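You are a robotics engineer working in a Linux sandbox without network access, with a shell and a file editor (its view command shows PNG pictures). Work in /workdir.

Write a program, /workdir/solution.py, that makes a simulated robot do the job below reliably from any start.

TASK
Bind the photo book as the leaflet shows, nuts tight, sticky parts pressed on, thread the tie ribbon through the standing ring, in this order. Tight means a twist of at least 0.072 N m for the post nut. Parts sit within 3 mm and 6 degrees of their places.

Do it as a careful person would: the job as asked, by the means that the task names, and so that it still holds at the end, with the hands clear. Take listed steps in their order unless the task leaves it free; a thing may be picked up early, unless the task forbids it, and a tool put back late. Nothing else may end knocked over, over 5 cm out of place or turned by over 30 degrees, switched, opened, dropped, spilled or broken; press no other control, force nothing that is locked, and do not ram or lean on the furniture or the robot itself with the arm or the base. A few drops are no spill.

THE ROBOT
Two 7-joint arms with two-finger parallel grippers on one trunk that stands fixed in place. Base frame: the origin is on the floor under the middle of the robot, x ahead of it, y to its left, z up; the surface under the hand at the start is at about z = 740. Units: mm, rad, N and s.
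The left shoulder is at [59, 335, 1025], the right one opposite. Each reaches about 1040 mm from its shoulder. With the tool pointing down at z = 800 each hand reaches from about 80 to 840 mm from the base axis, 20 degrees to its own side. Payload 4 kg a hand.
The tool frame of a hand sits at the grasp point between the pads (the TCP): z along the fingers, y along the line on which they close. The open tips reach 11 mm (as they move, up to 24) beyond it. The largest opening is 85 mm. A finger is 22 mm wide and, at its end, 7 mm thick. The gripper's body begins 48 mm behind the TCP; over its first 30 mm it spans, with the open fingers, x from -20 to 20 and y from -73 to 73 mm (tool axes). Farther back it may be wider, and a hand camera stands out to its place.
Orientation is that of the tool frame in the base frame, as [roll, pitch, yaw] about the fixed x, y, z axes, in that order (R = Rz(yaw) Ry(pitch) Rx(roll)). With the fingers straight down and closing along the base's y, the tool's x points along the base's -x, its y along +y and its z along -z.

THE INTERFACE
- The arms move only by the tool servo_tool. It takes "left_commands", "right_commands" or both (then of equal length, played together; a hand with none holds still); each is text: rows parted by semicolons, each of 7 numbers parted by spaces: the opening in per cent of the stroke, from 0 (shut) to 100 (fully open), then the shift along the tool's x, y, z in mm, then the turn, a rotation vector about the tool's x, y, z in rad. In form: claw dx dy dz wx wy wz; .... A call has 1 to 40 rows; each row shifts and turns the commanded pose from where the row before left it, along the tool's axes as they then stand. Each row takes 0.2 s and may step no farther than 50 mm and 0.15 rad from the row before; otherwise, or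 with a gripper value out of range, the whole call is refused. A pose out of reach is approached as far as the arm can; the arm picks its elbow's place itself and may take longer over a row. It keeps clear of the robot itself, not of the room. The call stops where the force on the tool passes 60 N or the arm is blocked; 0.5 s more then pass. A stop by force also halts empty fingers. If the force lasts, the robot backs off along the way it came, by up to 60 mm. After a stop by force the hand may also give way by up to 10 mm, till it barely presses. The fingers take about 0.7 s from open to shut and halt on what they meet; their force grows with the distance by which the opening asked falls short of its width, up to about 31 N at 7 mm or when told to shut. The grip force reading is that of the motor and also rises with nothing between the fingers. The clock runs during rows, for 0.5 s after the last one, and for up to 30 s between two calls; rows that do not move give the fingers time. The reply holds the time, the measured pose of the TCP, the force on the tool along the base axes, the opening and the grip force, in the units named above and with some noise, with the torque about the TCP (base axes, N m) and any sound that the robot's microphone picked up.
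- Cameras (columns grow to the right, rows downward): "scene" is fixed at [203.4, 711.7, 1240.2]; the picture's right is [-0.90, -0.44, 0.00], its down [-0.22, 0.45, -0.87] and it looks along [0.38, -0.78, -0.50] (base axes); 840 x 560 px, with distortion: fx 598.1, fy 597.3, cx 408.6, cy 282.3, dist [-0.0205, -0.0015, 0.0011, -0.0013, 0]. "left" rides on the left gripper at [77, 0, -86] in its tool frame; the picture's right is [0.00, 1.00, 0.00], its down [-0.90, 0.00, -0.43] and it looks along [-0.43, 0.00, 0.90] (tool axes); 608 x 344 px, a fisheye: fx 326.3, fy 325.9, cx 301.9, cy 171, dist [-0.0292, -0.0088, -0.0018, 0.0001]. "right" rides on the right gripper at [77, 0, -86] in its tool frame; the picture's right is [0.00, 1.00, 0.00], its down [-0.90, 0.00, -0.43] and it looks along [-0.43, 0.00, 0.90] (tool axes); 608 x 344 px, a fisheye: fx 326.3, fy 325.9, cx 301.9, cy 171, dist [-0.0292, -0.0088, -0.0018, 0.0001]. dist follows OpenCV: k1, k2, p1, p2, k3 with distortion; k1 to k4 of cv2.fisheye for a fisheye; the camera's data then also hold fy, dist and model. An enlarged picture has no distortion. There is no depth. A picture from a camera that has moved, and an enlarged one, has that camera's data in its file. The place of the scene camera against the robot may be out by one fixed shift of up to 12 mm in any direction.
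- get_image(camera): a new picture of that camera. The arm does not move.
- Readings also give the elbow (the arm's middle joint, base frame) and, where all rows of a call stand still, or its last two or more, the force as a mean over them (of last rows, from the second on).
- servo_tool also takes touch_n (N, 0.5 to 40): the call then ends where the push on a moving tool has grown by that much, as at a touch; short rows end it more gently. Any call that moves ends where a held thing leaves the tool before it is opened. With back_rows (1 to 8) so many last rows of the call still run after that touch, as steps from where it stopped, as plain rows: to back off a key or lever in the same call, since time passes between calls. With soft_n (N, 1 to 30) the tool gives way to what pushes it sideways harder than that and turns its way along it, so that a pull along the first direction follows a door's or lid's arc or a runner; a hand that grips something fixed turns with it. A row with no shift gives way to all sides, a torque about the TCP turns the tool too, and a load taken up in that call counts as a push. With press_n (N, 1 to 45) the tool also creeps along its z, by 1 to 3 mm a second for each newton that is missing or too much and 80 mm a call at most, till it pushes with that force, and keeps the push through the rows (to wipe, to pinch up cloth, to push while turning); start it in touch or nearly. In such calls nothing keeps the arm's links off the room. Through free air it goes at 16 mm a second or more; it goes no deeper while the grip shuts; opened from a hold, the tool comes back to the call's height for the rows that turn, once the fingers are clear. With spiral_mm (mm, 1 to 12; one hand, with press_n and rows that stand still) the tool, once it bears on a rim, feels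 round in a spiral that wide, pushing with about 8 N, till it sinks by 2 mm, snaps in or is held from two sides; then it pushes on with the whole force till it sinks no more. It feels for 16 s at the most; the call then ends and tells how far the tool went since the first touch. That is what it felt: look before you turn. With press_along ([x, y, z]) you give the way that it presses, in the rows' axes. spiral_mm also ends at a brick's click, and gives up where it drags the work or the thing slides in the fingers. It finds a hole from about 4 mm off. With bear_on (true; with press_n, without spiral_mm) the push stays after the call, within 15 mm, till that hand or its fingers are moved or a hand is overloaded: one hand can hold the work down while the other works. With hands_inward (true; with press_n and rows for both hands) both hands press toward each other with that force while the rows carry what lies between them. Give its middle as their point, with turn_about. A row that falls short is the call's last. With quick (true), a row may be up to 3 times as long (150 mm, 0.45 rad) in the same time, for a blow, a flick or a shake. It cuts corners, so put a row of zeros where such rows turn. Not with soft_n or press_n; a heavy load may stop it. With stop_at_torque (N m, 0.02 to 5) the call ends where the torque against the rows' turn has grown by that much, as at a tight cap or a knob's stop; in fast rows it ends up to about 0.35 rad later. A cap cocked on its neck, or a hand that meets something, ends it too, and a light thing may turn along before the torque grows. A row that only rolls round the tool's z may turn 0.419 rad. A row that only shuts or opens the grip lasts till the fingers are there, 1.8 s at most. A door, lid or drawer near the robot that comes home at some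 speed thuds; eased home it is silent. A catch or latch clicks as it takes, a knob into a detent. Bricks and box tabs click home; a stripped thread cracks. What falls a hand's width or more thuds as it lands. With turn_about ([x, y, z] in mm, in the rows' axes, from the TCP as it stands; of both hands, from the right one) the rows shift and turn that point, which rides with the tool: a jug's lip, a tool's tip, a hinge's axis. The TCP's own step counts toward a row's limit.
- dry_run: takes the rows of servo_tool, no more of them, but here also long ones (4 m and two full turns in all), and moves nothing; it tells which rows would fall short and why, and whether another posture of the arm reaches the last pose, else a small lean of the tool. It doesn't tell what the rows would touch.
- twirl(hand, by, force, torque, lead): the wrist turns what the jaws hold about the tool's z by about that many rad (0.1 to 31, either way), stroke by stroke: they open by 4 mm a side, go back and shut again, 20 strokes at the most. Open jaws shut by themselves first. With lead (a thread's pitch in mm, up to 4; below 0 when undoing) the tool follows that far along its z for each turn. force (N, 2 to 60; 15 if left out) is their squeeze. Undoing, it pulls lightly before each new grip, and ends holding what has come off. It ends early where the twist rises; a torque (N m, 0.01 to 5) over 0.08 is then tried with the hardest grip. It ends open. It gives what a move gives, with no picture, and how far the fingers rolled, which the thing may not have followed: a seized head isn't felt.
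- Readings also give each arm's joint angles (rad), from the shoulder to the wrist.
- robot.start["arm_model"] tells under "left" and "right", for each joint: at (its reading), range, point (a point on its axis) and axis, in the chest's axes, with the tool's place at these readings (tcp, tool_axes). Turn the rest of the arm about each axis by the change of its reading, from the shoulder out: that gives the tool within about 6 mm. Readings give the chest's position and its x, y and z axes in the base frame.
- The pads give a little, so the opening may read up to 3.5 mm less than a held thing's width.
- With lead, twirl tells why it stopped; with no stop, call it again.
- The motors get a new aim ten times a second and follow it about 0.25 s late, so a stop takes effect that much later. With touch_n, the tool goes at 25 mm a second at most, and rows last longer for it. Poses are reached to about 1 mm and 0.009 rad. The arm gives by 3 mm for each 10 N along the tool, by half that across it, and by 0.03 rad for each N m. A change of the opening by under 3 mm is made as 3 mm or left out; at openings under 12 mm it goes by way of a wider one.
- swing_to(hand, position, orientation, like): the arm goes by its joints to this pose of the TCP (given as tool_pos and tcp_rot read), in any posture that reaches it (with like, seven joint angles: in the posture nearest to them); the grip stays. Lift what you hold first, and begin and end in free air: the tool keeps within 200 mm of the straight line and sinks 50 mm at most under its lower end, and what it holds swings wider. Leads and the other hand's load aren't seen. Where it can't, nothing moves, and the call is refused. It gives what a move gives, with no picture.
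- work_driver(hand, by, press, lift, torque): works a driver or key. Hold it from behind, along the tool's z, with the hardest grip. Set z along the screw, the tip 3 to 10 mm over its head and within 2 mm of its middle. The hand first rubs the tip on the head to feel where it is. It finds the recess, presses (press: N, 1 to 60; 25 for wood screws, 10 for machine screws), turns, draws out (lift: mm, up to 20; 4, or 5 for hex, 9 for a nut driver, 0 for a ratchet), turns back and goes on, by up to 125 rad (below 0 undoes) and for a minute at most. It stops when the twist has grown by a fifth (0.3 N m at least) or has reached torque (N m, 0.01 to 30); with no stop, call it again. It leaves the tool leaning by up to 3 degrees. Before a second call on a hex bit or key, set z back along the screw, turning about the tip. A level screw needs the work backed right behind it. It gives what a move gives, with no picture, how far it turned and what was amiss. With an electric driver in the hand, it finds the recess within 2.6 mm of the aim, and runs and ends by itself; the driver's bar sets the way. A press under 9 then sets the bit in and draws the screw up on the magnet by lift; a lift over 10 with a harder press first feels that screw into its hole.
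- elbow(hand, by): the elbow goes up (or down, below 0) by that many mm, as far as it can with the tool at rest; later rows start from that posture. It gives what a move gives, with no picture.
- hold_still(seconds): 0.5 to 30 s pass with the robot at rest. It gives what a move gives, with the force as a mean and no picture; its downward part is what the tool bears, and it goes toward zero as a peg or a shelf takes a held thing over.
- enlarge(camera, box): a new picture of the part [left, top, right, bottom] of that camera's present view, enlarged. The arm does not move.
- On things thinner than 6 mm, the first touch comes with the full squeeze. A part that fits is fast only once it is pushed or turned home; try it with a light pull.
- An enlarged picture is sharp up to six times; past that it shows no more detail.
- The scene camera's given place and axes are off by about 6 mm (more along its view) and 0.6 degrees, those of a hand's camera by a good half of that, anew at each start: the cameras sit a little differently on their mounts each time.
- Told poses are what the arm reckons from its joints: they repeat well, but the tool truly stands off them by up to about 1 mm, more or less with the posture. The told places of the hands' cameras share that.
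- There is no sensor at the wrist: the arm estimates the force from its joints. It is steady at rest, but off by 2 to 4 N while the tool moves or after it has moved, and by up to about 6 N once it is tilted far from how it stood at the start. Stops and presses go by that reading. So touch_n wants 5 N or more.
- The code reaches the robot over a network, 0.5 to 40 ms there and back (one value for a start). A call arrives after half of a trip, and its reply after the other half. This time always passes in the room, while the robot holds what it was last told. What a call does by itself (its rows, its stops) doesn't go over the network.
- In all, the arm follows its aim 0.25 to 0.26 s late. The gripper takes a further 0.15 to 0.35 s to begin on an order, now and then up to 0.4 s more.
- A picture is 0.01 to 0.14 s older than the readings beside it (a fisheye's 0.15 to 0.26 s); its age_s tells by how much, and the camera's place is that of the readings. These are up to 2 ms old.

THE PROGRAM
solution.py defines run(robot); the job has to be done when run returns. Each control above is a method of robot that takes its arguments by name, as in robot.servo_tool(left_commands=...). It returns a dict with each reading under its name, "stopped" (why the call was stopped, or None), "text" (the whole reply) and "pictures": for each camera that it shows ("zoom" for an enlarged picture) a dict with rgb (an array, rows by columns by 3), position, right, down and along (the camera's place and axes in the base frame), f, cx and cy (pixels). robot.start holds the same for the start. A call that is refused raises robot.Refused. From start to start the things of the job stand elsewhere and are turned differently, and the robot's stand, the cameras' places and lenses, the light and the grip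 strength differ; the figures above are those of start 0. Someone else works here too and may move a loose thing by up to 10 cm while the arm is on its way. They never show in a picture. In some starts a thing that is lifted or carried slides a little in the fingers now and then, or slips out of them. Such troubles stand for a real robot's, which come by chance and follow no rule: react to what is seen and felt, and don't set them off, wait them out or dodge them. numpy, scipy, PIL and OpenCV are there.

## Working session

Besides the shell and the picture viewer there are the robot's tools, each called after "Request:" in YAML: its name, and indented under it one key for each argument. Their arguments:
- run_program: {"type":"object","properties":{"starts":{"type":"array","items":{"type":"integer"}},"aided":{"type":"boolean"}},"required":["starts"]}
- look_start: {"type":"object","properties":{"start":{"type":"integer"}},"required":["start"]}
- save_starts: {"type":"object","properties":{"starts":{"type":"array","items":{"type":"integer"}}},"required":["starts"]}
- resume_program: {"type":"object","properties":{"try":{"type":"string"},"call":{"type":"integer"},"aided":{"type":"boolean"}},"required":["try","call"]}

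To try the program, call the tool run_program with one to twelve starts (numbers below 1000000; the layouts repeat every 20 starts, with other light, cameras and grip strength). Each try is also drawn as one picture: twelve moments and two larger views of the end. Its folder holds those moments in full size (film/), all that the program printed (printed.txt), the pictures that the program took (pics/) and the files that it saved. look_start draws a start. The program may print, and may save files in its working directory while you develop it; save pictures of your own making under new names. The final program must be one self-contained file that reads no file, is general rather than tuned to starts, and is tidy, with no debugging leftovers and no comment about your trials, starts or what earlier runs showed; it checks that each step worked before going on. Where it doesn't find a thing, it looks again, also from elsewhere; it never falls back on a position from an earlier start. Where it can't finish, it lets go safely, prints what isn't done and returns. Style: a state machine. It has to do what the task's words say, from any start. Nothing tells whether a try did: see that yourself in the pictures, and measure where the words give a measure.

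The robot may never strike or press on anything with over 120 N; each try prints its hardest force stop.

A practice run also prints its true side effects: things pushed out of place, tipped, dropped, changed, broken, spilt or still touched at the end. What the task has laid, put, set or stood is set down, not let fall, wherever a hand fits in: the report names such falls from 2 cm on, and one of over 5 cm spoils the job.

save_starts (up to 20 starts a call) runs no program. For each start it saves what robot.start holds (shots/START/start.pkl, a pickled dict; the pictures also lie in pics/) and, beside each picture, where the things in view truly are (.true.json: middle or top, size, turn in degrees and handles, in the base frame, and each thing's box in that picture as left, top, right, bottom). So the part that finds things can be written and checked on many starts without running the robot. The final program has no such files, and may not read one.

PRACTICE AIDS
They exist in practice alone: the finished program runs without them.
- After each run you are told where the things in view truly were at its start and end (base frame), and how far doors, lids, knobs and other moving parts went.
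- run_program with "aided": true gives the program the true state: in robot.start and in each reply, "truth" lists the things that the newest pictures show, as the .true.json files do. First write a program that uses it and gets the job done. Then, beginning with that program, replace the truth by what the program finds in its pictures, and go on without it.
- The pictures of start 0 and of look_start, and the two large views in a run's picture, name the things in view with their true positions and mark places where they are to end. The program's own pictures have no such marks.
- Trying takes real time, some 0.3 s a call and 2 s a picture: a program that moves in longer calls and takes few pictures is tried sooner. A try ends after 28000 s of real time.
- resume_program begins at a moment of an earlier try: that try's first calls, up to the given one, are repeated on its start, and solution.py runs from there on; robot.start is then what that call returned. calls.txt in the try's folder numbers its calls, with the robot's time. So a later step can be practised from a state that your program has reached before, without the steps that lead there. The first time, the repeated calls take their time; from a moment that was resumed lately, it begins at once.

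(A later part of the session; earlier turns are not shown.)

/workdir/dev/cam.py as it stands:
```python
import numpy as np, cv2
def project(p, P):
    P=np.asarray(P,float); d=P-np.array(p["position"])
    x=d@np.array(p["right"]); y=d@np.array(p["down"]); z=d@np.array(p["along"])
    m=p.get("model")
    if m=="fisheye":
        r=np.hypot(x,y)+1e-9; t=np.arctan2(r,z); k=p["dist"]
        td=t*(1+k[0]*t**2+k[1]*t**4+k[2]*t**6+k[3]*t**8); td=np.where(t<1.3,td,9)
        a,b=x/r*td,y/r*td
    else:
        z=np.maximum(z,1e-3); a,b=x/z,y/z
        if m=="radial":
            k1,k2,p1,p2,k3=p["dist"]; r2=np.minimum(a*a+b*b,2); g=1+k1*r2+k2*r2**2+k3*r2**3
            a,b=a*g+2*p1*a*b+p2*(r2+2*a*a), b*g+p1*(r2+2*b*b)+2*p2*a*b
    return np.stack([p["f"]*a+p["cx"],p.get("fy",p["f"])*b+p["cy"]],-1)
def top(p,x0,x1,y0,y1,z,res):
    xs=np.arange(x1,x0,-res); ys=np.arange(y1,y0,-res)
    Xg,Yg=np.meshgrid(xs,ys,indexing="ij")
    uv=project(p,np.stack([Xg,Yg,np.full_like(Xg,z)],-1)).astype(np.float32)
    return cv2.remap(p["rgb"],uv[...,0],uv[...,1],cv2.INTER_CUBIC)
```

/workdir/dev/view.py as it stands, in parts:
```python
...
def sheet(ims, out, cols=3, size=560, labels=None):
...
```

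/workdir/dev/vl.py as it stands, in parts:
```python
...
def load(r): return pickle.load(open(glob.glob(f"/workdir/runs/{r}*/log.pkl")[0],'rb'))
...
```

Request:
run_program:
  starts: [10,11,12,13,14,15,16,17,18,19]
  aided: true

```text
start 10: the program ran to its end; ended at 54 s after 63 calls; force stops 0; side effects: none; picture: runs/006_start10/film.png
truly, at the start (base frame, mm): green cover tag middle [501.0, -287.0, 755.0], turned -86.0 degrees; back cover middle [447.0, -251.0, 770.0], turned -114.0 degrees; blue photo page middle [512.0, 234.0, 756.0], turned -91.0 degrees; spacer strip middle [570.0, -99.0, 755.0], turned -86.0 degrees; yellow photo page middle [592.0, 367.0, 756.0], turned -88.0 degrees; spacer strip middle [574.0, -147.0, 755.0], turned -86.0 degrees; purple photo page middle [429.0, 232.0, 756.0], turned -87.0 degrees; spacer strip middle [577.0, -195.0, 755.0], turned -86.0 degrees; orange photo page middle [595.0, 237.0, 756.0], turned -90.0 degrees; spacer strip middle [581.0, -242.0, 755.0], turned -86.0 degrees; teal photo page middle [426.0, 362.0, 756.0], turned -88.0 degrees; spacer strip middle [584.0, -290.0, 755.0], turned -86.0 degrees; front cover middle [509.0, 364.0, 755.0], turned -89.0 degrees; white cover tag middle [405.0, -122.0, 755.0], turned -86.0 degrees; heart sticker middle [412.0, -199.0, 756.0], turned -86.0 degrees; standing ring middle [545.0, -265.0, 756.0], turned -66.0 degrees
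truly, at the end (base frame, mm): green cover tag middle [501.0, -287.0, 755.0], turned -86.0 degrees; back cover middle [447.0, -251.0, 770.0], turned -114.0 degrees; blue photo page middle [512.0, 234.0, 756.0], turned -91.0 degrees; spacer strip middle [570.0, -99.0, 755.0], turned -86.0 degrees; yellow photo page middle [592.0, 367.0, 756.0], turned -88.0 degrees; spacer strip middle [574.0, -147.0, 755.0], turned -86.0 degrees; purple photo page middle [429.0, 232.0, 756.0], turned -87.0 degrees; spacer strip middle [577.0, -195.0, 755.0], turned -86.0 degrees; orange photo page middle [595.0, 237.0, 756.0], turned -90.0 degrees; spacer strip middle [581.0, -242.0, 755.0], turned -86.0 degrees; teal photo page middle [426.0, 362.0, 756.0], turned -88.0 degrees; spacer strip middle [584.0, -290.0, 755.0], turned -86.0 degrees; front cover middle [509.0, 364.0, 755.0], turned -89.0 degrees; white cover tag middle [405.0, -122.0, 755.0], turned -86.0 degrees; heart sticker middle [412.0, -199.0, 756.0], turned -86.0 degrees; standing ring middle [545.0, -265.0, 756.0], turned -66.0 degrees

start 11: the program ran to its end; ended at 52 s after 63 calls; force stops 0; side effects: none; picture: runs/006_start11/film.png
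truly, at the start (base frame, mm): green cover tag middle [552.0, -437.0, 755.0], turned -90.0 degrees; back cover middle [515.0, -275.0, 774.0], turned -101.0 degrees; blue photo page middle [564.0, 135.0, 756.0], turned -91.0 degrees; spacer strip middle [635.0, -254.0, 755.0], turned -90.0 degrees; yellow photo page middle [644.0, 267.0, 756.0], turned -88.0 degrees; spacer strip middle [635.0, -302.0, 755.0], turned -90.0 degrees; purple photo page middle [481.0, 133.0, 756.0], turned -87.0 degrees; spacer strip middle [635.0, -350.0, 755.0], turned -90.0 degrees; orange photo page middle [647.0, 137.0, 756.0], turned -90.0 degrees; spacer strip middle [635.0, -398.0, 755.0], turned -90.0 degrees; teal photo page middle [478.0, 263.0, 756.0], turned -88.0 degrees; spacer strip middle [635.0, -446.0, 755.0], turned -90.0 degrees; front cover middle [561.0, 265.0, 755.0], turned -89.0 degrees; white cover tag middle [469.0, -265.0, 755.0], turned -90.0 degrees; heart sticker middle [470.0, -342.0, 756.0], turned -90.0 degrees; standing ring middle [638.0, -440.0, 767.0], turned -16.0 degrees
truly, at the end (base frame, mm): green cover tag middle [552.0, -437.0, 755.0], turned -90.0 degrees; back cover middle [515.0, -275.0, 774.0], turned -101.0 degrees; blue photo page middle [564.0, 135.0, 756.0], turned -91.0 degrees; spacer strip middle [635.0, -254.0, 755.0], turned -90.0 degrees; yellow photo page middle [644.0, 267.0, 756.0], turned -88.0 degrees; spacer strip middle [635.0, -302.0, 755.0], turned -90.0 degrees; purple photo page middle [481.0, 133.0, 756.0], turned -87.0 degrees; spacer strip middle [635.0, -350.0, 755.0], turned -90.0 degrees; orange photo page middle [647.0, 137.0, 756.0], turned -90.0 degrees; spacer strip middle [635.0, -398.0, 755.0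], turned -90.0 degrees; teal photo page middle [478.0, 263.0, 756.0], turned -88.0 degrees; spacer strip middle [635.0, -446.0, 755.0], turned -90.0 degrees; front cover middle [561.0, 265.0, 755.0], turned -89.0 degrees; white cover tag middle [469.0, -265.0, 755.0], turned -90.0 degrees; heart sticker middle [470.0, -342.0, 756.0], turned -90.0 degrees; standing ring middle [638.0, -440.0, 767.0], turned -16.0 degrees

start 12: the program ran to its end; ended at 51 s after 63 calls; force stops 0; side effects: none; picture: runs/006_start12/film.png
truly, at the start (base frame, mm): green cover tag middle [398.0, -376.0, 755.0], turned -87.0 degrees; back cover middle [391.0, -221.0, 773.0], turned -87.0 degrees; blue photo page middle [400.0, 190.0, 756.0], turned -90.0 degrees; spacer strip middle [473.0, -190.0, 755.0], turned -87.0 degrees; yellow photo page middle [478.0, 323.0, 756.0], turned -87.0 degrees; spacer strip middle [475.0, -238.0, 755.0], turned -87.0 degrees; purple photo page middle [318.0, 187.0, 756.0], turned -86.0 degrees; spacer strip middle [477.0, -285.0, 755.0], turned -87.0 degrees; orange photo page middle [483.0, 193.0, 756.0], turned -89.0 degrees; spacer strip middle [479.0, -333.0, 755.0], turned -87.0 degrees; teal photo page middle [313.0, 317.0, 756.0], turned -87.0 degrees; spacer strip middle [481.0, -381.0, 755.0], turned -87.0 degrees; front cover middle [396.0, 320.0, 755.0], turned -88.0 degrees; white cover tag middle [308.0, -208.0, 755.0], turned -87.0 degrees; heart sticker middle [312.0, -285.0, 756.0], turned -87.0 degrees; standing ring middle [350.0, -398.0, 756.0], turned -14.0 degrees
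truly, at the end (base frame, mm): green cover tag middle [398.0, -376.0, 755.0], turned -87.0 degrees; back cover middle [391.0, -221.0, 773.0], turned -87.0 degrees; blue photo page middle [400.0, 190.0, 756.0], turned -90.0 degrees; spacer strip middle [473.0, -190.0, 755.0], turned -87.0 degrees; yellow photo page middle [478.0, 323.0, 756.0], turned -87.0 degrees; spacer strip middle [475.0, -238.0, 755.0], turned -87.0 degrees; purple photo page middle [318.0, 187.0, 756.0], turned -86.0 degrees; spacer strip middle [477.0, -285.0, 755.0], turned -87.0 degrees; orange photo page middle [483.0, 193.0, 756.0], turned -89.0 degrees; spacer strip middle [479.0, -333.0, 755.0], turned -87.0 degrees; teal photo page middle [313.0, 317.0, 756.0], turned -87.0 degrees; spacer strip middle [481.0, -381.0, 755.0], turned -87.0 degrees; front cover middle [396.0, 320.0, 755.0], turned -88.0 degrees; white cover tag middle [308.0, -208.0, 755.0], turned -87.0 degrees; heart sticker middle [312.0, -285.0, 756.0], turned -87.0 degrees; standing ring middle [350.0, -398.0, 756.0], turned -14.0 degrees

start 13: the program ran to its end; ended at 53 s after 63 calls; force stops 0; side effects: none; picture: runs/006_start13/film.png
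truly, at the start (base frame, mm): green cover tag middle [452.0, -287.0, 755.0], turned -90.0 degrees; back cover middle [394.0, -121.0, 774.0], turned 132.0 degrees; blue photo page middle [453.0, 238.0, 756.0], turned -95.0 degrees; spacer strip middle [535.0, -104.0, 755.0], turned -90.0 degrees; yellow photo page middle [544.0, 363.0, 756.0], turned -92.0 degrees; spacer strip middle [535.0, -152.0, 755.0], turned -90.0 degrees; purple photo page middle [371.0, 243.0, 756.0], turned -91.0 degrees; spacer strip middle [535.0, -200.0, 755.0], turned -90.0 degrees; orange photo page middle [536.0, 234.0, 756.0], turned -94.0 degrees; spacer strip middle [535.0, -248.0, 755.0], turned -90.0 degrees; teal photo page middle [378.0, 373.0, 756.0], turned -92.0 degrees; spacer strip middle [535.0, -296.0, 755.0], turned -90.0 degrees; front cover middle [461.0, 368.0, 755.0], turned -93.0 degrees; white cover tag middle [369.0, -115.0, 755.0], turned -90.0 degrees; heart sticker middle [370.0, -192.0, 756.0], turned -90.0 degrees; standing ring middle [405.0, -306.0, 756.0], turned 36.0 degrees
truly, at the end (base frame, mm): green cover tag middle [452.0, -287.0, 755.0], turned -90.0 degrees; back cover middle [394.0, -121.0, 774.0], turned 132.0 degrees; blue photo page middle [453.0, 238.0, 756.0], turned -95.0 degrees; spacer strip middle [535.0, -104.0, 755.0], turned -90.0 degrees; yellow photo page middle [544.0, 363.0, 756.0], turned -92.0 degrees; spacer strip middle [535.0, -152.0, 755.0], turned -90.0 degrees; purple photo page middle [371.0, 243.0, 756.0], turned -91.0 degrees; spacer strip middle [535.0, -200.0, 755.0], turned -90.0 degrees; orange photo page middle [536.0, 234.0, 756.0], turned -94.0 degrees; spacer strip middle [535.0, -248.0, 755.0],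 turned -90.0 degrees; teal photo page middle [378.0, 373.0, 756.0], turned -92.0 degrees; spacer strip middle [535.0, -296.0, 755.0], turned -90.0 degrees; front cover middle [461.0, 368.0, 755.0], turned -93.0 degrees; white cover tag middle [369.0, -115.0, 755.0], turned -90.0 degrees; heart sticker middle [370.0, -192.0, 756.0], turned -90.0 degrees; standing ring middle [405.0, -306.0, 756.0], turned 36.0 degrees

start 14: the program ran to its end; ended at 53 s after 63 calls; force stops 0; side effects: none; picture: runs/006_start14/film.png
truly, at the start (base frame, mm): green cover tag middle [398.0, -454.0, 755.0], turned -90.0 degrees; back cover middle [306.0, -280.0, 775.0], turned -62.0 degrees; blue photo page middle [393.0, 141.0, 756.0], turned -95.0 degrees; spacer strip middle [481.0, -272.0, 755.0], turned -90.0 degrees; yellow photo page middle [482.0, 266.0, 756.0], turned -92.0 degrees; spacer strip middle [481.0, -320.0, 755.0], turned -90.0 degrees; purple photo page middle [310.0, 145.0, 756.0], turned -91.0 degrees; spacer strip middle [481.0, -368.0, 755.0], turned -90.0 degrees; orange photo page middle [476.0, 137.0, 756.0], turned -94.0 degrees; spacer strip middle [481.0, -416.0, 755.0], turned -90.0 degrees; teal photo page middle [317.0, 275.0, 756.0], turned -92.0 degrees; spacer strip middle [481.0, -464.0, 755.0], turned -90.0 degrees; front cover middle [399.0, 271.0, 755.0], turned -93.0 degrees; white cover tag middle [315.0, -282.0, 755.0], turned -90.0 degrees; heart sticker middle [316.0, -359.0, 756.0], turned -90.0 degrees; standing ring middle [391.0, -271.0, 761.0], turned -160.0 degrees
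truly, at the end (base frame, mm): green cover tag middle [398.0, -454.0, 755.0], turned -90.0 degrees; back cover middle [306.0, -280.0, 775.0], turned -62.0 degrees; blue photo page middle [393.0, 141.0, 756.0], turned -95.0 degrees; spacer strip middle [481.0, -272.0, 755.0], turned -90.0 degrees; yellow photo page middle [482.0, 266.0, 756.0], turned -92.0 degrees; spacer strip middle [481.0, -320.0, 755.0], turned -90.0 degrees; purple photo page middle [310.0, 145.0, 756.0], turned -91.0 degrees; spacer strip middle [481.0, -368.0, 755.0], turned -90.0 degrees; orange photo page middle [476.0, 137.0, 756.0], turned -94.0 degrees; spacer strip middle [481.0, -416.0, 755.0], turned -90.0 degrees; teal photo page middle [317.0, 275.0, 756.0], turned -92.0 degrees; spacer strip middle [481.0, -464.0, 755.0], turned -90.0 degrees; front cover middle [399.0, 271.0, 755.0], turned -93.0 degrees; white cover tag middle [315.0, -282.0, 755.0], turned -90.0 degrees; heart sticker middle [316.0, -359.0, 756.0], turned -90.0 degrees; standing ring middle [391.0, -271.0, 761.0], turned -160.0 degrees

start 15: the program ran to its end; ended at 54 s after 63 calls; force stops 0; side effects: none; picture: runs/006_start15/film.png
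truly, at the start (base frame, mm): green cover tag middle [552.0, -337.0, 756.0], turned -90.0 degrees; back cover middle [523.0, -363.0, 772.0], turned -134.0 degrees; blue photo page middle [561.0, 205.0, 756.0], turned -94.0 degrees; spacer strip middle [635.0, -154.0, 755.0], turned -90.0 degrees; yellow photo page middle [648.0, 333.0, 756.0], turned -91.0 degrees; spacer strip middle [635.0, -202.0, 755.0], turned -90.0 degrees; purple photo page middle [478.0, 208.0, 756.0], turned -90.0 degrees; spacer strip middle [635.0, -250.0, 755.0], turned -90.0 degrees; orange photo page middle [644.0, 203.0, 756.0], turned -93.0 degrees; spacer strip middle [635.0, -298.0, 755.0], turned -90.0 degrees; teal photo page middle [482.0, 338.0, 756.0], turned -91.0 degrees; spacer strip middle [635.0, -346.0, 755.0], turned -90.0 degrees; front cover middle [565.0, 335.0, 755.0], turned -92.0 degrees; white cover tag middle [469.0, -165.0, 755.0], turned -90.0 degrees; heart sticker middle [470.0, -242.0, 756.0], turned -90.0 degrees; standing ring middle [642.0, -205.0, 767.0], turned -144.0 degrees
truly, at the end (base frame, mm): green cover tag middle [552.0, -337.0, 756.0], turned -90.0 degrees; back cover middle [523.0, -363.0, 772.0], turned -134.0 degrees; blue photo page middle [561.0, 205.0, 756.0], turned -94.0 degrees; spacer strip middle [635.0, -154.0, 755.0], turned -90.0 degrees; yellow photo page middle [648.0, 333.0, 756.0], turned -91.0 degrees; spacer strip middle [635.0, -202.0, 755.0], turned -90.0 degrees; purple photo page middle [478.0, 208.0, 756.0], turned -90.0 degrees; spacer strip middle [635.0, -250.0, 755.0], turned -90.0 degrees; orange photo page middle [644.0, 203.0, 756.0], turned -93.0 degrees; spacer strip middle [635.0, -298.0, 755.0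], turned -90.0 degrees; teal photo page middle [482.0, 338.0, 756.0], turned -91.0 degrees; spacer strip middle [635.0, -346.0, 755.0], turned -90.0 degrees; front cover middle [565.0, 335.0, 755.0], turned -92.0 degrees; white cover tag middle [469.0, -165.0, 755.0], turned -90.0 degrees; heart sticker middle [470.0, -242.0, 756.0], turned -90.0 degrees; standing ring middle [642.0, -205.0, 767.0], turned -144.0 degrees

start 16: the program ran to its end; ended at 53 s after 63 calls; force stops 0; side effects: none; picture: runs/006_start16/film.png
truly, at the start (base frame, mm): green cover tag middle [486.0, -306.0, 755.0], turned -87.0 degrees; back cover middle [479.0, -151.0, 773.0], turned -87.0 degrees; blue photo page middle [503.0, 282.0, 756.0], turned -98.0 degrees; spacer strip middle [561.0, -119.0, 755.0], turned -87.0 degrees; yellow photo page middle [599.0, 403.0, 756.0], turned -95.0 degrees; spacer strip middle [563.0, -167.0, 755.0], turned -87.0 degrees; purple photo page middle [421.0, 291.0, 756.0], turned -94.0 degrees; spacer strip middle [565.0, -215.0, 755.0], turned -87.0 degrees; orange photo page middle [586.0, 274.0, 756.0], turned -97.0 degrees; spacer strip middle [567.0, -263.0, 755.0], turned -87.0 degrees; teal photo page middle [434.0, 420.0, 756.0], turned -95.0 degrees; spacer strip middle [570.0, -311.0, 755.0], turned -87.0 degrees; front cover middle [516.0, 411.0, 755.0], turned -96.0 degrees; white cover tag middle [395.0, -138.0, 755.0], turned -87.0 degrees; heart sticker middle [400.0, -215.0, 756.0], turned -87.0 degrees; standing ring middle [382.0, -129.0, 766.0], turned 53.0 degrees
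truly, at the end (base frame, mm): green cover tag middle [486.0, -306.0, 755.0], turned -87.0 degrees; back cover middle [479.0, -151.0, 773.0], turned -87.0 degrees; blue photo page middle [503.0, 282.0, 756.0], turned -98.0 degrees; spacer strip middle [561.0, -119.0, 755.0], turned -87.0 degrees; yellow photo page middle [599.0, 403.0, 756.0], turned -95.0 degrees; spacer strip middle [563.0, -167.0, 755.0], turned -87.0 degrees; purple photo page middle [421.0, 291.0, 756.0], turned -94.0 degrees; spacer strip middle [565.0, -215.0, 755.0], turned -87.0 degrees; orange photo page middle [586.0, 274.0, 756.0], turned -97.0 degrees; spacer strip middle [567.0, -263.0, 755.0], turned -87.0 degrees; teal photo page middle [434.0, 420.0, 756.0], turned -95.0 degrees; spacer strip middle [570.0, -311.0, 755.0], turned -87.0 degrees; front cover middle [516.0, 411.0, 755.0], turned -96.0 degrees; white cover tag middle [395.0, -138.0, 755.0], turned -87.0 degrees; heart sticker middle [400.0, -215.0, 756.0], turned -87.0 degrees; standing ring middle [382.0, -129.0, 766.0], turned 53.0 degrees

start 17: the program ran to its end; ended at 55 s after 63 calls; force stops 0; side effects: none; picture: runs/006_start17/film.png
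truly, at the start (base frame, mm): green cover tag middle [580.0, -326.0, 755.0], turned -93.0 degrees; back cover middle [589.0, -171.0, 773.0], turned -93.0 degrees; blue photo page middle [600.0, 206.0, 756.0], turned -97.0 degrees; spacer strip middle [673.0, -148.0, 755.0], turned -93.0 degrees; yellow photo page middle [695.0, 328.0, 756.0], turned -94.0 degrees; spacer strip middle [670.0, -196.0, 755.0], turned -93.0 degrees; purple photo page middle [517.0, 214.0, 756.0], turned -93.0 degrees; spacer strip middle [668.0, -244.0, 755.0], turned -93.0 degrees; orange photo page middle [682.0, 198.0, 756.0], turned -96.0 degrees; spacer strip middle [665.0, -292.0, 755.0], turned -93.0 degrees; teal photo page middle [529.0, 344.0, 756.0], turned -94.0 degrees; spacer strip middle [662.0, -339.0, 755.0], turned -89.0 degrees; front cover middle [612.0, 336.0, 755.0], turned -95.0 degrees; white cover tag middle [507.0, -150.0, 755.0], turned -93.0 degrees; heart sticker middle [503.0, -227.0, 756.0], turned -93.0 degrees; standing ring middle [661.0, -389.0, 750.0], turned 171.0 degrees
truly, at the end (base frame, mm): green cover tag middle [580.0, -326.0, 755.0], turned -93.0 degrees; back cover middle [589.0, -171.0, 773.0], turned -93.0 degrees; blue photo page middle [600.0, 206.0, 756.0], turned -97.0 degrees; spacer strip middle [673.0, -148.0, 755.0], turned -93.0 degrees; yellow photo page middle [695.0, 328.0, 756.0], turned -94.0 degrees; spacer strip middle [670.0, -196.0, 755.0], turned -93.0 degrees; purple photo page middle [517.0, 214.0, 756.0], turned -93.0 degrees; spacer strip middle [668.0, -244.0, 755.0], turned -93.0 degrees; orange photo page middle [682.0, 198.0, 756.0], turned -96.0 degrees; spacer strip middle [665.0, -292.0, 755.0],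 turned -93.0 degrees; teal photo page middle [529.0, 344.0, 756.0], turned -94.0 degrees; spacer strip middle [662.0, -339.0, 755.0], turned -89.0 degrees; front cover middle [612.0, 336.0, 755.0], turned -95.0 degrees; white cover tag middle [507.0, -150.0, 755.0], turned -93.0 degrees; heart sticker middle [503.0, -227.0, 756.0], turned -93.0 degrees; standing ring middle [661.0, -389.0, 750.0], turned 171.0 degrees

start 18: the program ran to its end; ended at 54 s after 63 calls; force stops 0; side effects: none; picture: runs/006_start18/film.png
truly, at the start (base frame, mm): green cover tag middle [552.0, -437.0, 755.0], turned -90.0 degrees; back cover middle [508.0, -254.0, 774.0], turned 6.0 degrees; blue photo page middle [570.0, 135.0, 756.0], turned -88.0 degrees; spacer strip middle [635.0, -254.0, 755.0], turned -90.0 degrees; yellow photo page middle [644.0, 270.0, 756.0], turned -85.0 degrees; spacer strip middle [635.0, -302.0, 755.0], turned -90.0 degrees; purple photo page middle [487.0, 130.0, 756.0], turned -84.0 degrees; spacer strip middle [635.0, -350.0, 755.0], turned -89.0 degrees; orange photo page middle [653.0, 140.0, 756.0], turned -87.0 degrees; spacer strip middle [635.0, -398.0, 755.0], turned -90.0 degrees; teal photo page middle [478.0, 259.0, 756.0], turned -85.0 degrees; spacer strip middle [635.0, -446.0, 755.0], turned -90.0 degrees; front cover middle [561.0, 265.0, 755.0], turned -86.0 degrees; white cover tag middle [469.0, -265.0, 755.0], turned -90.0 degrees; heart sticker middle [470.0, -342.0, 756.0], turned -90.0 degrees; standing ring middle [678.0, -346.0, 755.0], turned 2.0 degrees
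truly, at the end (base frame, mm): green cover tag middle [552.0, -437.0, 755.0], turned -90.0 degrees; back cover middle [508.0, -254.0, 774.0], turned 6.0 degrees; blue photo page middle [570.0, 135.0, 756.0], turned -88.0 degrees; spacer strip middle [635.0, -254.0, 755.0], turned -90.0 degrees; yellow photo page middle [644.0, 270.0, 756.0], turned -85.0 degrees; spacer strip middle [635.0, -302.0, 755.0], turned -90.0 degrees; purple photo page middle [487.0, 130.0, 756.0], turned -84.0 degrees; spacer strip middle [635.0, -350.0, 755.0], turned -89.0 degrees; orange photo page middle [653.0, 140.0, 756.0], turned -87.0 degrees; spacer strip middle [635.0, -398.0, 755.0], turned -90.0 degrees; teal photo page middle [478.0, 259.0, 756.0], turned -85.0 degrees; spacer strip middle [635.0, -446.0, 755.0], turned -90.0 degrees; front cover middle [561.0, 265.0, 755.0], turned -86.0 degrees; white cover tag middle [469.0, -265.0, 755.0], turned -90.0 degrees; heart sticker middle [470.0, -342.0, 756.0], turned -90.0 degrees; standing ring middle [678.0, -346.0, 755.0], turned 2.0 degrees

start 19: the program ran to its end; ended at 53 s after 63 calls; force stops 0; side effects: none; picture: runs/006_start19/film.png
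truly, at the start (base frame, mm): green cover tag middle [452.0, -387.0, 755.0], turned -90.0 degrees; back cover middle [423.0, -228.0, 774.0], turned 69.0 degrees; blue photo page middle [473.0, 193.0, 756.0], turned -88.0 degrees; spacer strip middle [535.0, -204.0, 755.0], turned -90.0 degrees; yellow photo page middle [547.0, 329.0, 756.0], turned -85.0 degrees; spacer strip middle [535.0, -252.0, 755.0], turned -90.0 degrees; purple photo page middle [390.0, 187.0, 756.0], turned -84.0 degrees; spacer strip middle [535.0, -300.0, 755.0], turned -90.0 degrees; orange photo page middle [556.0, 199.0, 756.0], turned -87.0 degrees; spacer strip middle [535.0, -348.0, 755.0], turned -90.0 degrees; teal photo page middle [381.0, 317.0, 756.0], turned -85.0 degrees; spacer strip middle [535.0, -396.0, 755.0], turned -90.0 degrees; front cover middle [464.0, 323.0, 755.0], turned -86.0 degrees; white cover tag middle [369.0, -215.0, 755.0], turned -90.0 degrees; heart sticker middle [370.0, -292.0, 756.0], turned -90.0 degrees; standing ring middle [336.0, -274.0, 755.0], turned -56.0 degrees
truly, at the end (base frame, mm): green cover tag middle [452.0, -387.0, 755.0], turned -90.0 degrees; back cover middle [423.0, -228.0, 774.0], turned 69.0 degrees; blue photo page middle [473.0, 193.0, 756.0], turned -88.0 degrees; spacer strip middle [535.0, -204.0, 755.0], turned -90.0 degrees; yellow photo page middle [547.0, 329.0, 756.0], turned -85.0 degrees; spacer strip middle [535.0, -252.0, 755.0], turned -90.0 degrees; purple photo page middle [390.0, 187.0, 756.0], turned -84.0 degrees; spacer strip middle [535.0, -300.0, 755.0], turned -90.0 degrees; orange photo page middle [556.0, 199.0, 756.0], turned -87.0 degrees; spacer strip middle [535.0, -348.0, 755.0], turned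 -90.0 degrees; teal photo page middle [381.0, 317.0, 756.0], turned -85.0 degrees; spacer strip middle [535.0, -396.0, 755.0], turned -90.0 degrees; front cover middle [464.0, 323.0, 755.0], turned -86.0 degrees; white cover tag middle [369.0, -215.0, 755.0], turned -90.0 degrees; heart sticker middle [370.0, -292.0, 756.0], turned -90.0 degrees; standing ring middle [336.0, -274.0, 755.0], turned -56.0 degrees
```

```bash
cd /workdir; cat > dev/data.py <<'EOF'
import glob,pickle,json
def survey(i):
    return pickle.load(open(f"/workdir/runs/{'005' if i<10 else '006'}_start{i}/log.pkl",'rb'))
def tagged(log,tag,cam=None): return [p for p in log if p['tag']==tag and (cam is None or p['cam']==cam)]
def truth(i):
    seen={}
    for c in ['scene','left','right']:
        for t in json.load(open(f'/workdir/shots/{i}/pics/000_{c}.true.json'))['things']: seen[(t['name'],tuple(t['centre']))]=t
    return list(seen.values())
EOF
python3 -c "
import sys; sys.path.insert(0,'dev')
from cam import *; from view import sheet; from data import *
ims=[]
for i in range(20):
    L=survey(i); T={t['name']:t for t in truth(i)}
    c=np.array(T['heart sticker']['centre'])+[83,0,0]
    p=tagged(L,'cal','right')[3]
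    ims.append(top(p,c[0]-150,c[0]+160,c[1]-190,c[1]+150,754,0.8))
sheet(ims,'tmp/a.png',5,380,list(range(20)))
"
```

```text
(no output)
```

View /workdir/tmp/a.png

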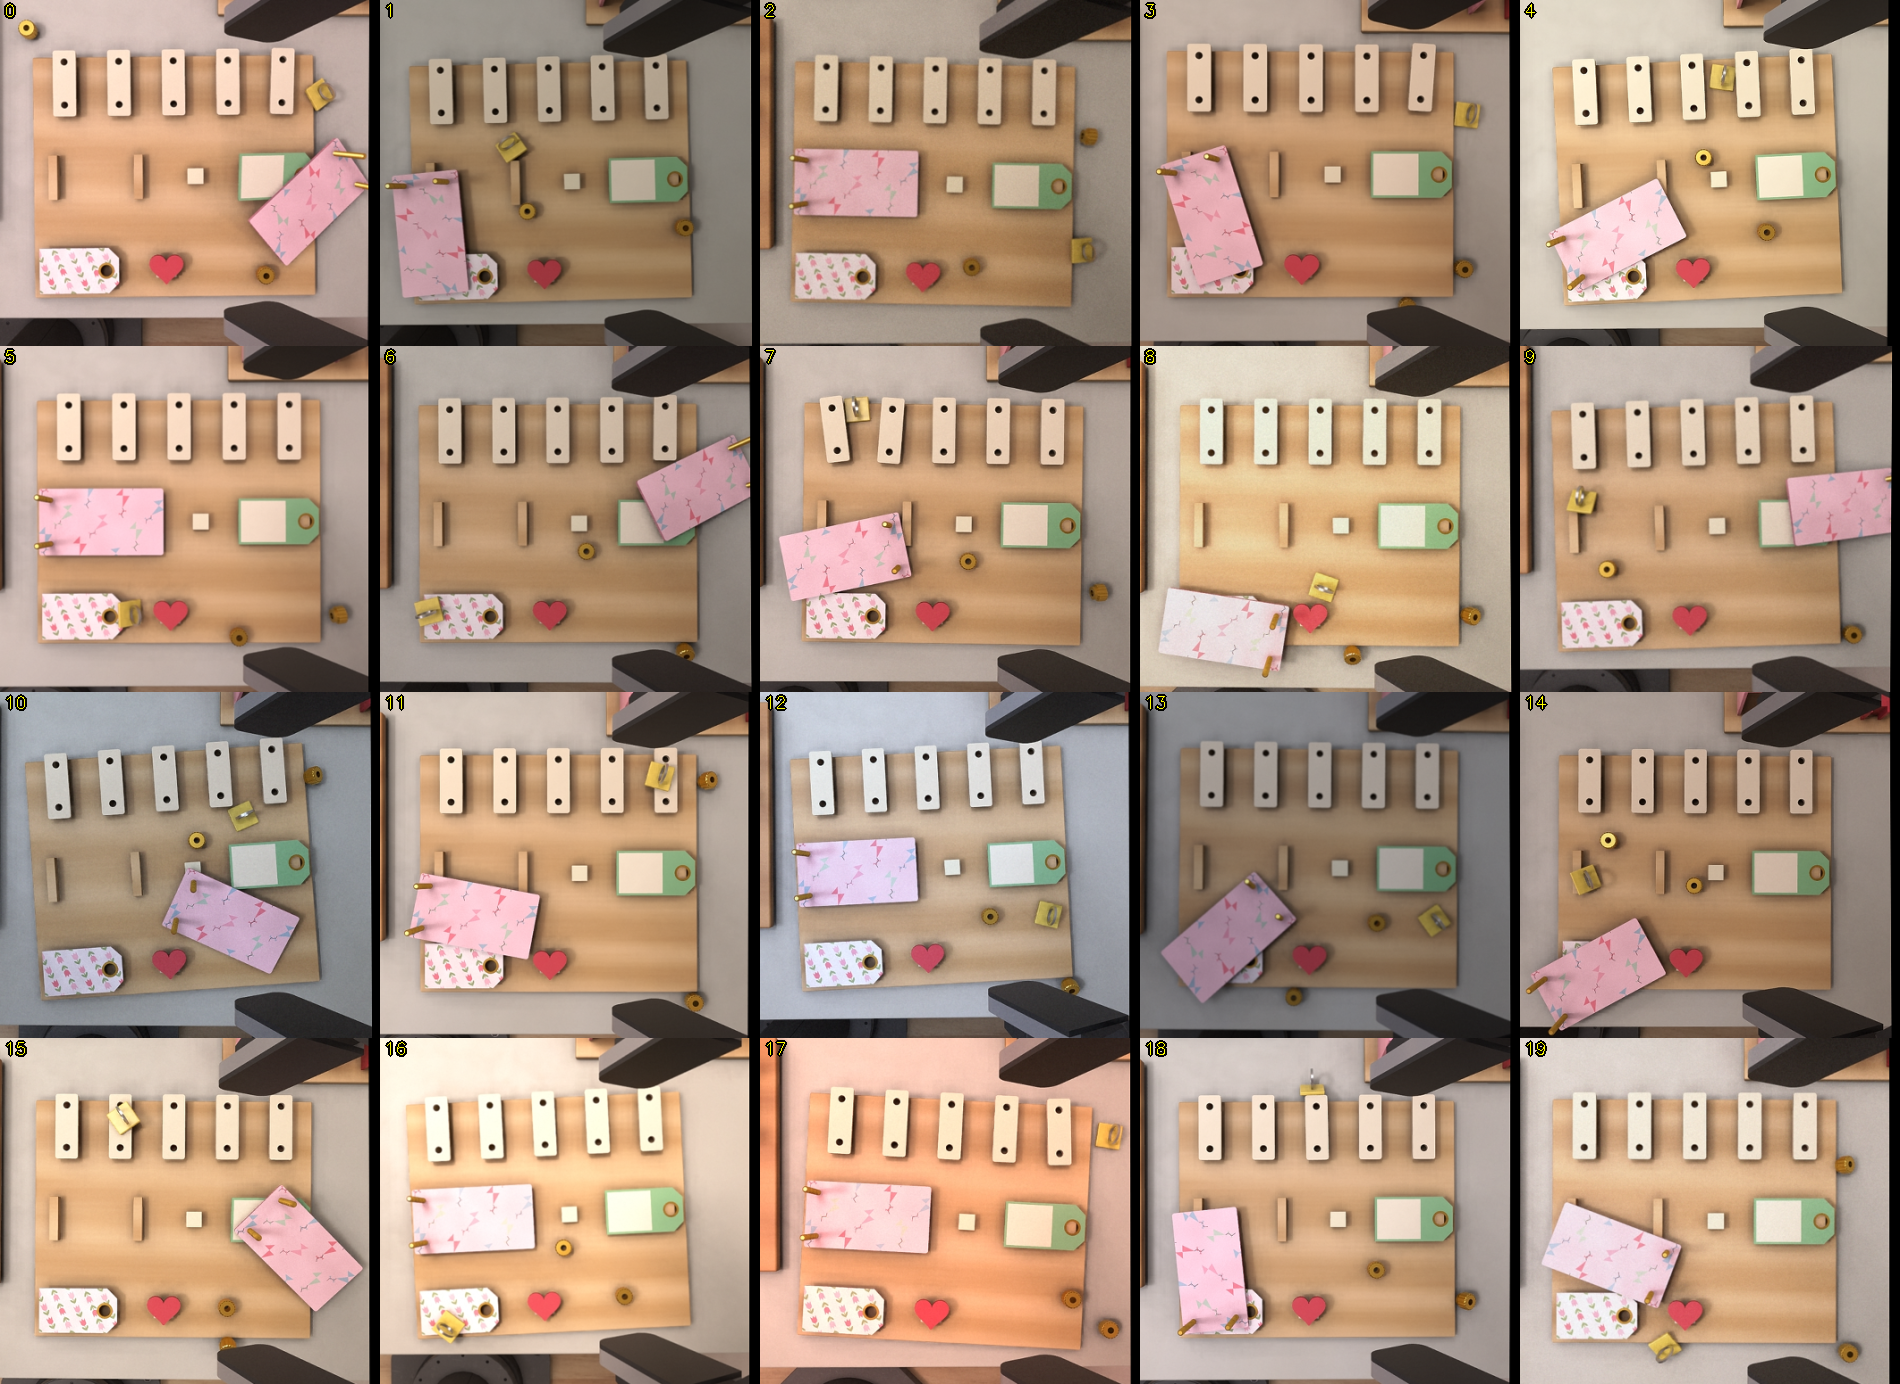

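```bash
cd /workdir; python3 -c "
import sys; sys.path.insert(0,'dev')
from cam import *; from view import sheet; from data import *
sift=cv2.SIFT_create(4000)
def best(i):
    return tagged(survey(i),'leaflet')[0]['rgb'][::-1,::-1].copy()
ref=best(13); cv2.imwrite('tmp/b.png',ref[:,:,::-1])
ims=[]
g=lambda a: cv2.createCLAHE(3).apply(cv2.cvtColor(a,cv2.COLOR_RGB2GRAY))
kr,dr=sift.detectAndCompute(g(ref),None)
for i in range(20):
    ims.append(best(i))
sheet(ims[:6],'tmp/a.png',3,608,list(range(20)))
"
```

```text
(no output)
```

View /workdir/tmp/a.png

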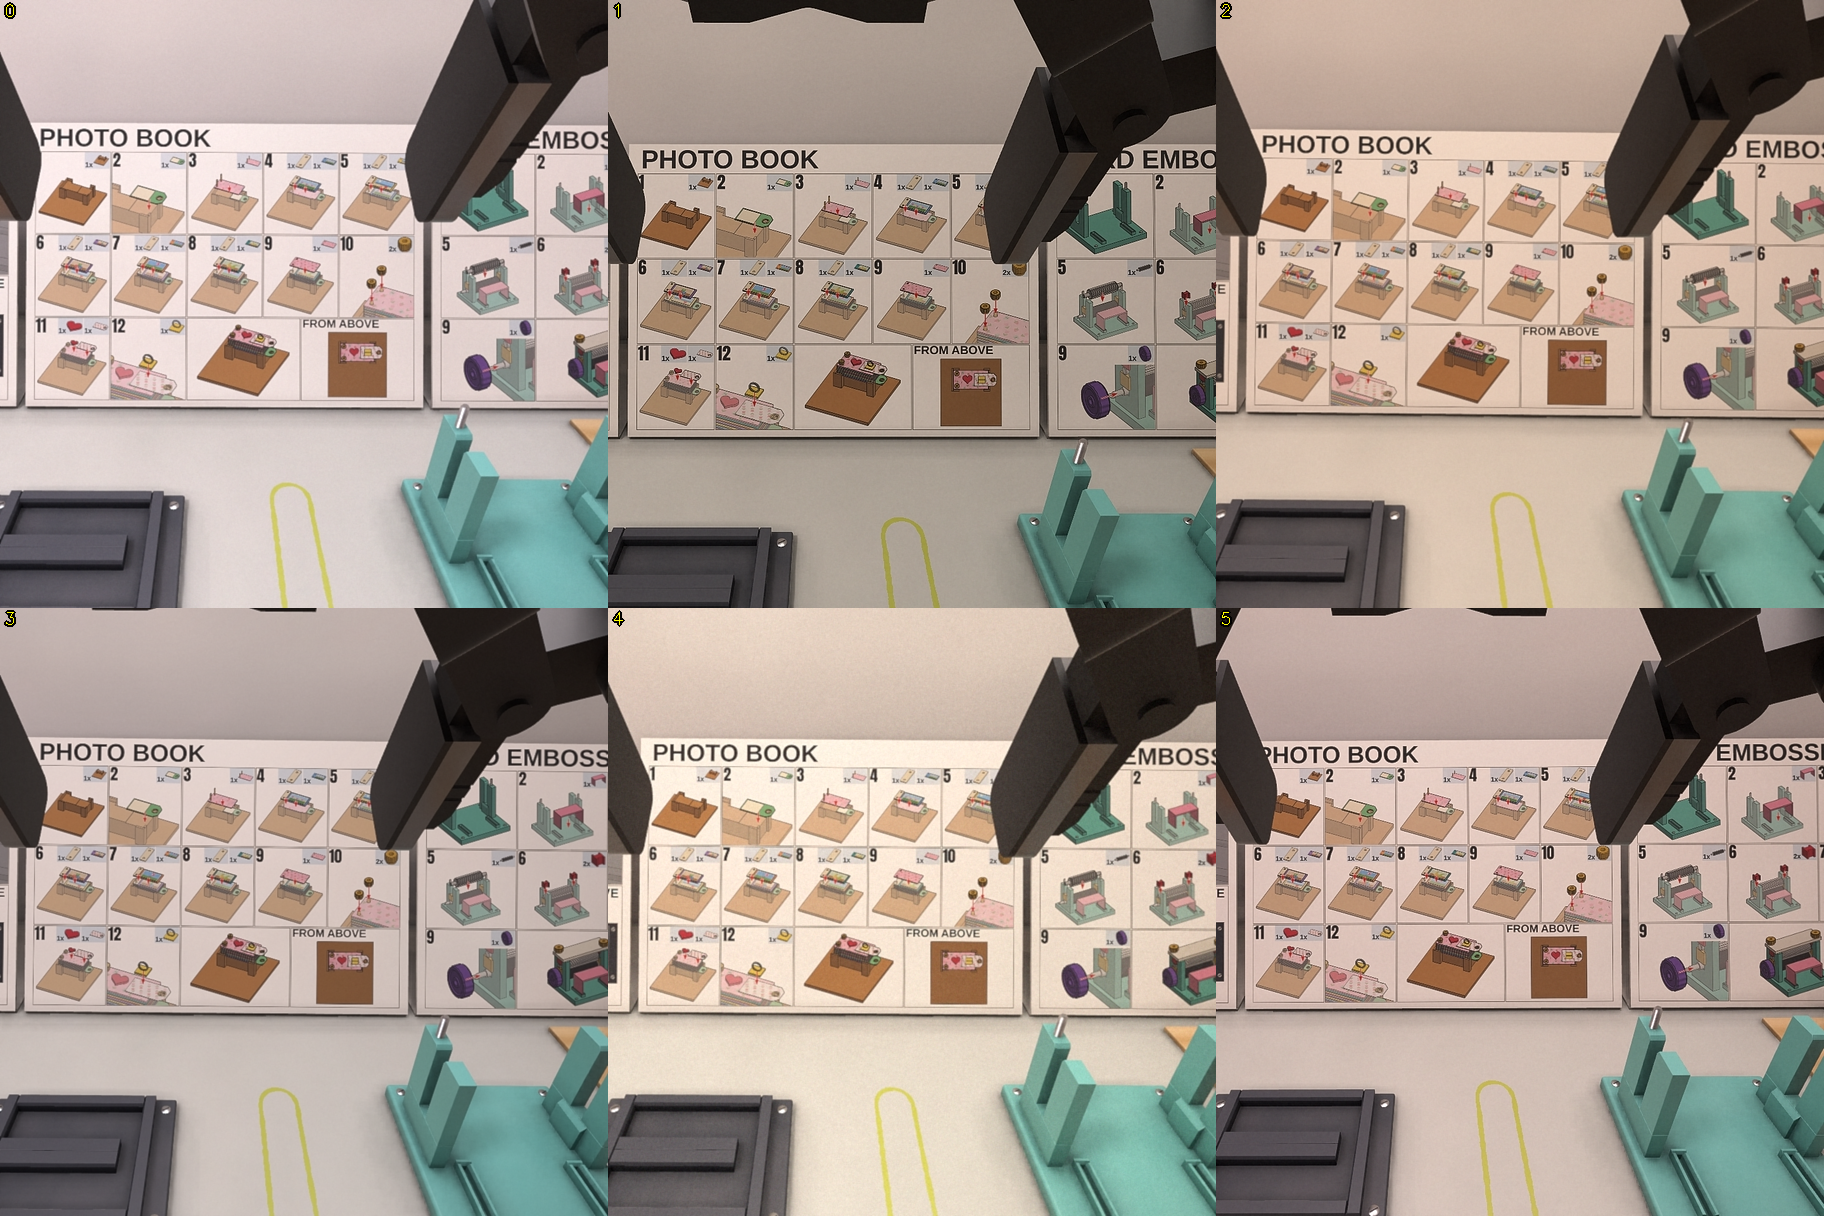

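```bash
cd /workdir; python3 -c "
import sys; sys.path.insert(0,'dev')
from cam import *; from view import sheet; from data import *
sift=cv2.SIFT_create(3000)
ref=cv2.resize(tagged(survey(0),'leaflet')[0]['rgb'][::-1,::-1].copy(),None,fx=2.5,fy=2.5,interpolation=cv2.INTER_CUBIC)
g=lambda a: cv2.createCLAHE(3).apply(cv2.cvtColor(a,cv2.COLOR_RGB2GRAY))
kr,dr=sift.detectAndCompute(g(ref),None)
rows=[]
for i in range(20):
    acc=np.zeros_like(ref)
    for p in tagged(survey(i),'leaf4'):
        im=p['rgb'][::-1,::-1].copy()
        k,d=sift.detectAndCompute(g(im),None)
        m=[a for a,b in cv2.BFMatcher().knnMatch(d,dr,k=2) if a.distance<0.75*b.distance]
        H,_=cv2.findHomography(np.float32([k[a.queryIdx].pt for a in m]),np.float32([kr[a.trainIdx].pt for a in m]),cv2.RANSAC,3)
        acc=np.maximum(acc,cv2.warpPerspective(im,H,ref.shape[1::-1]))
    cr=[acc[int(y*2.5):int(y*2.5)+95,int(x*2.5):int(x*2.5)+130] for x,y in ((282,168),(357,168),(48,250),(124,250),(201,250),(335,335))]
    rows.append(np.hstack(cr))
cv2.imwrite('tmp/a.png',np.hstack([np.vstack(rows[:10]),np.vstack(rows[10:])])[:,:,::-1])
"
```

```text
(no output)
```

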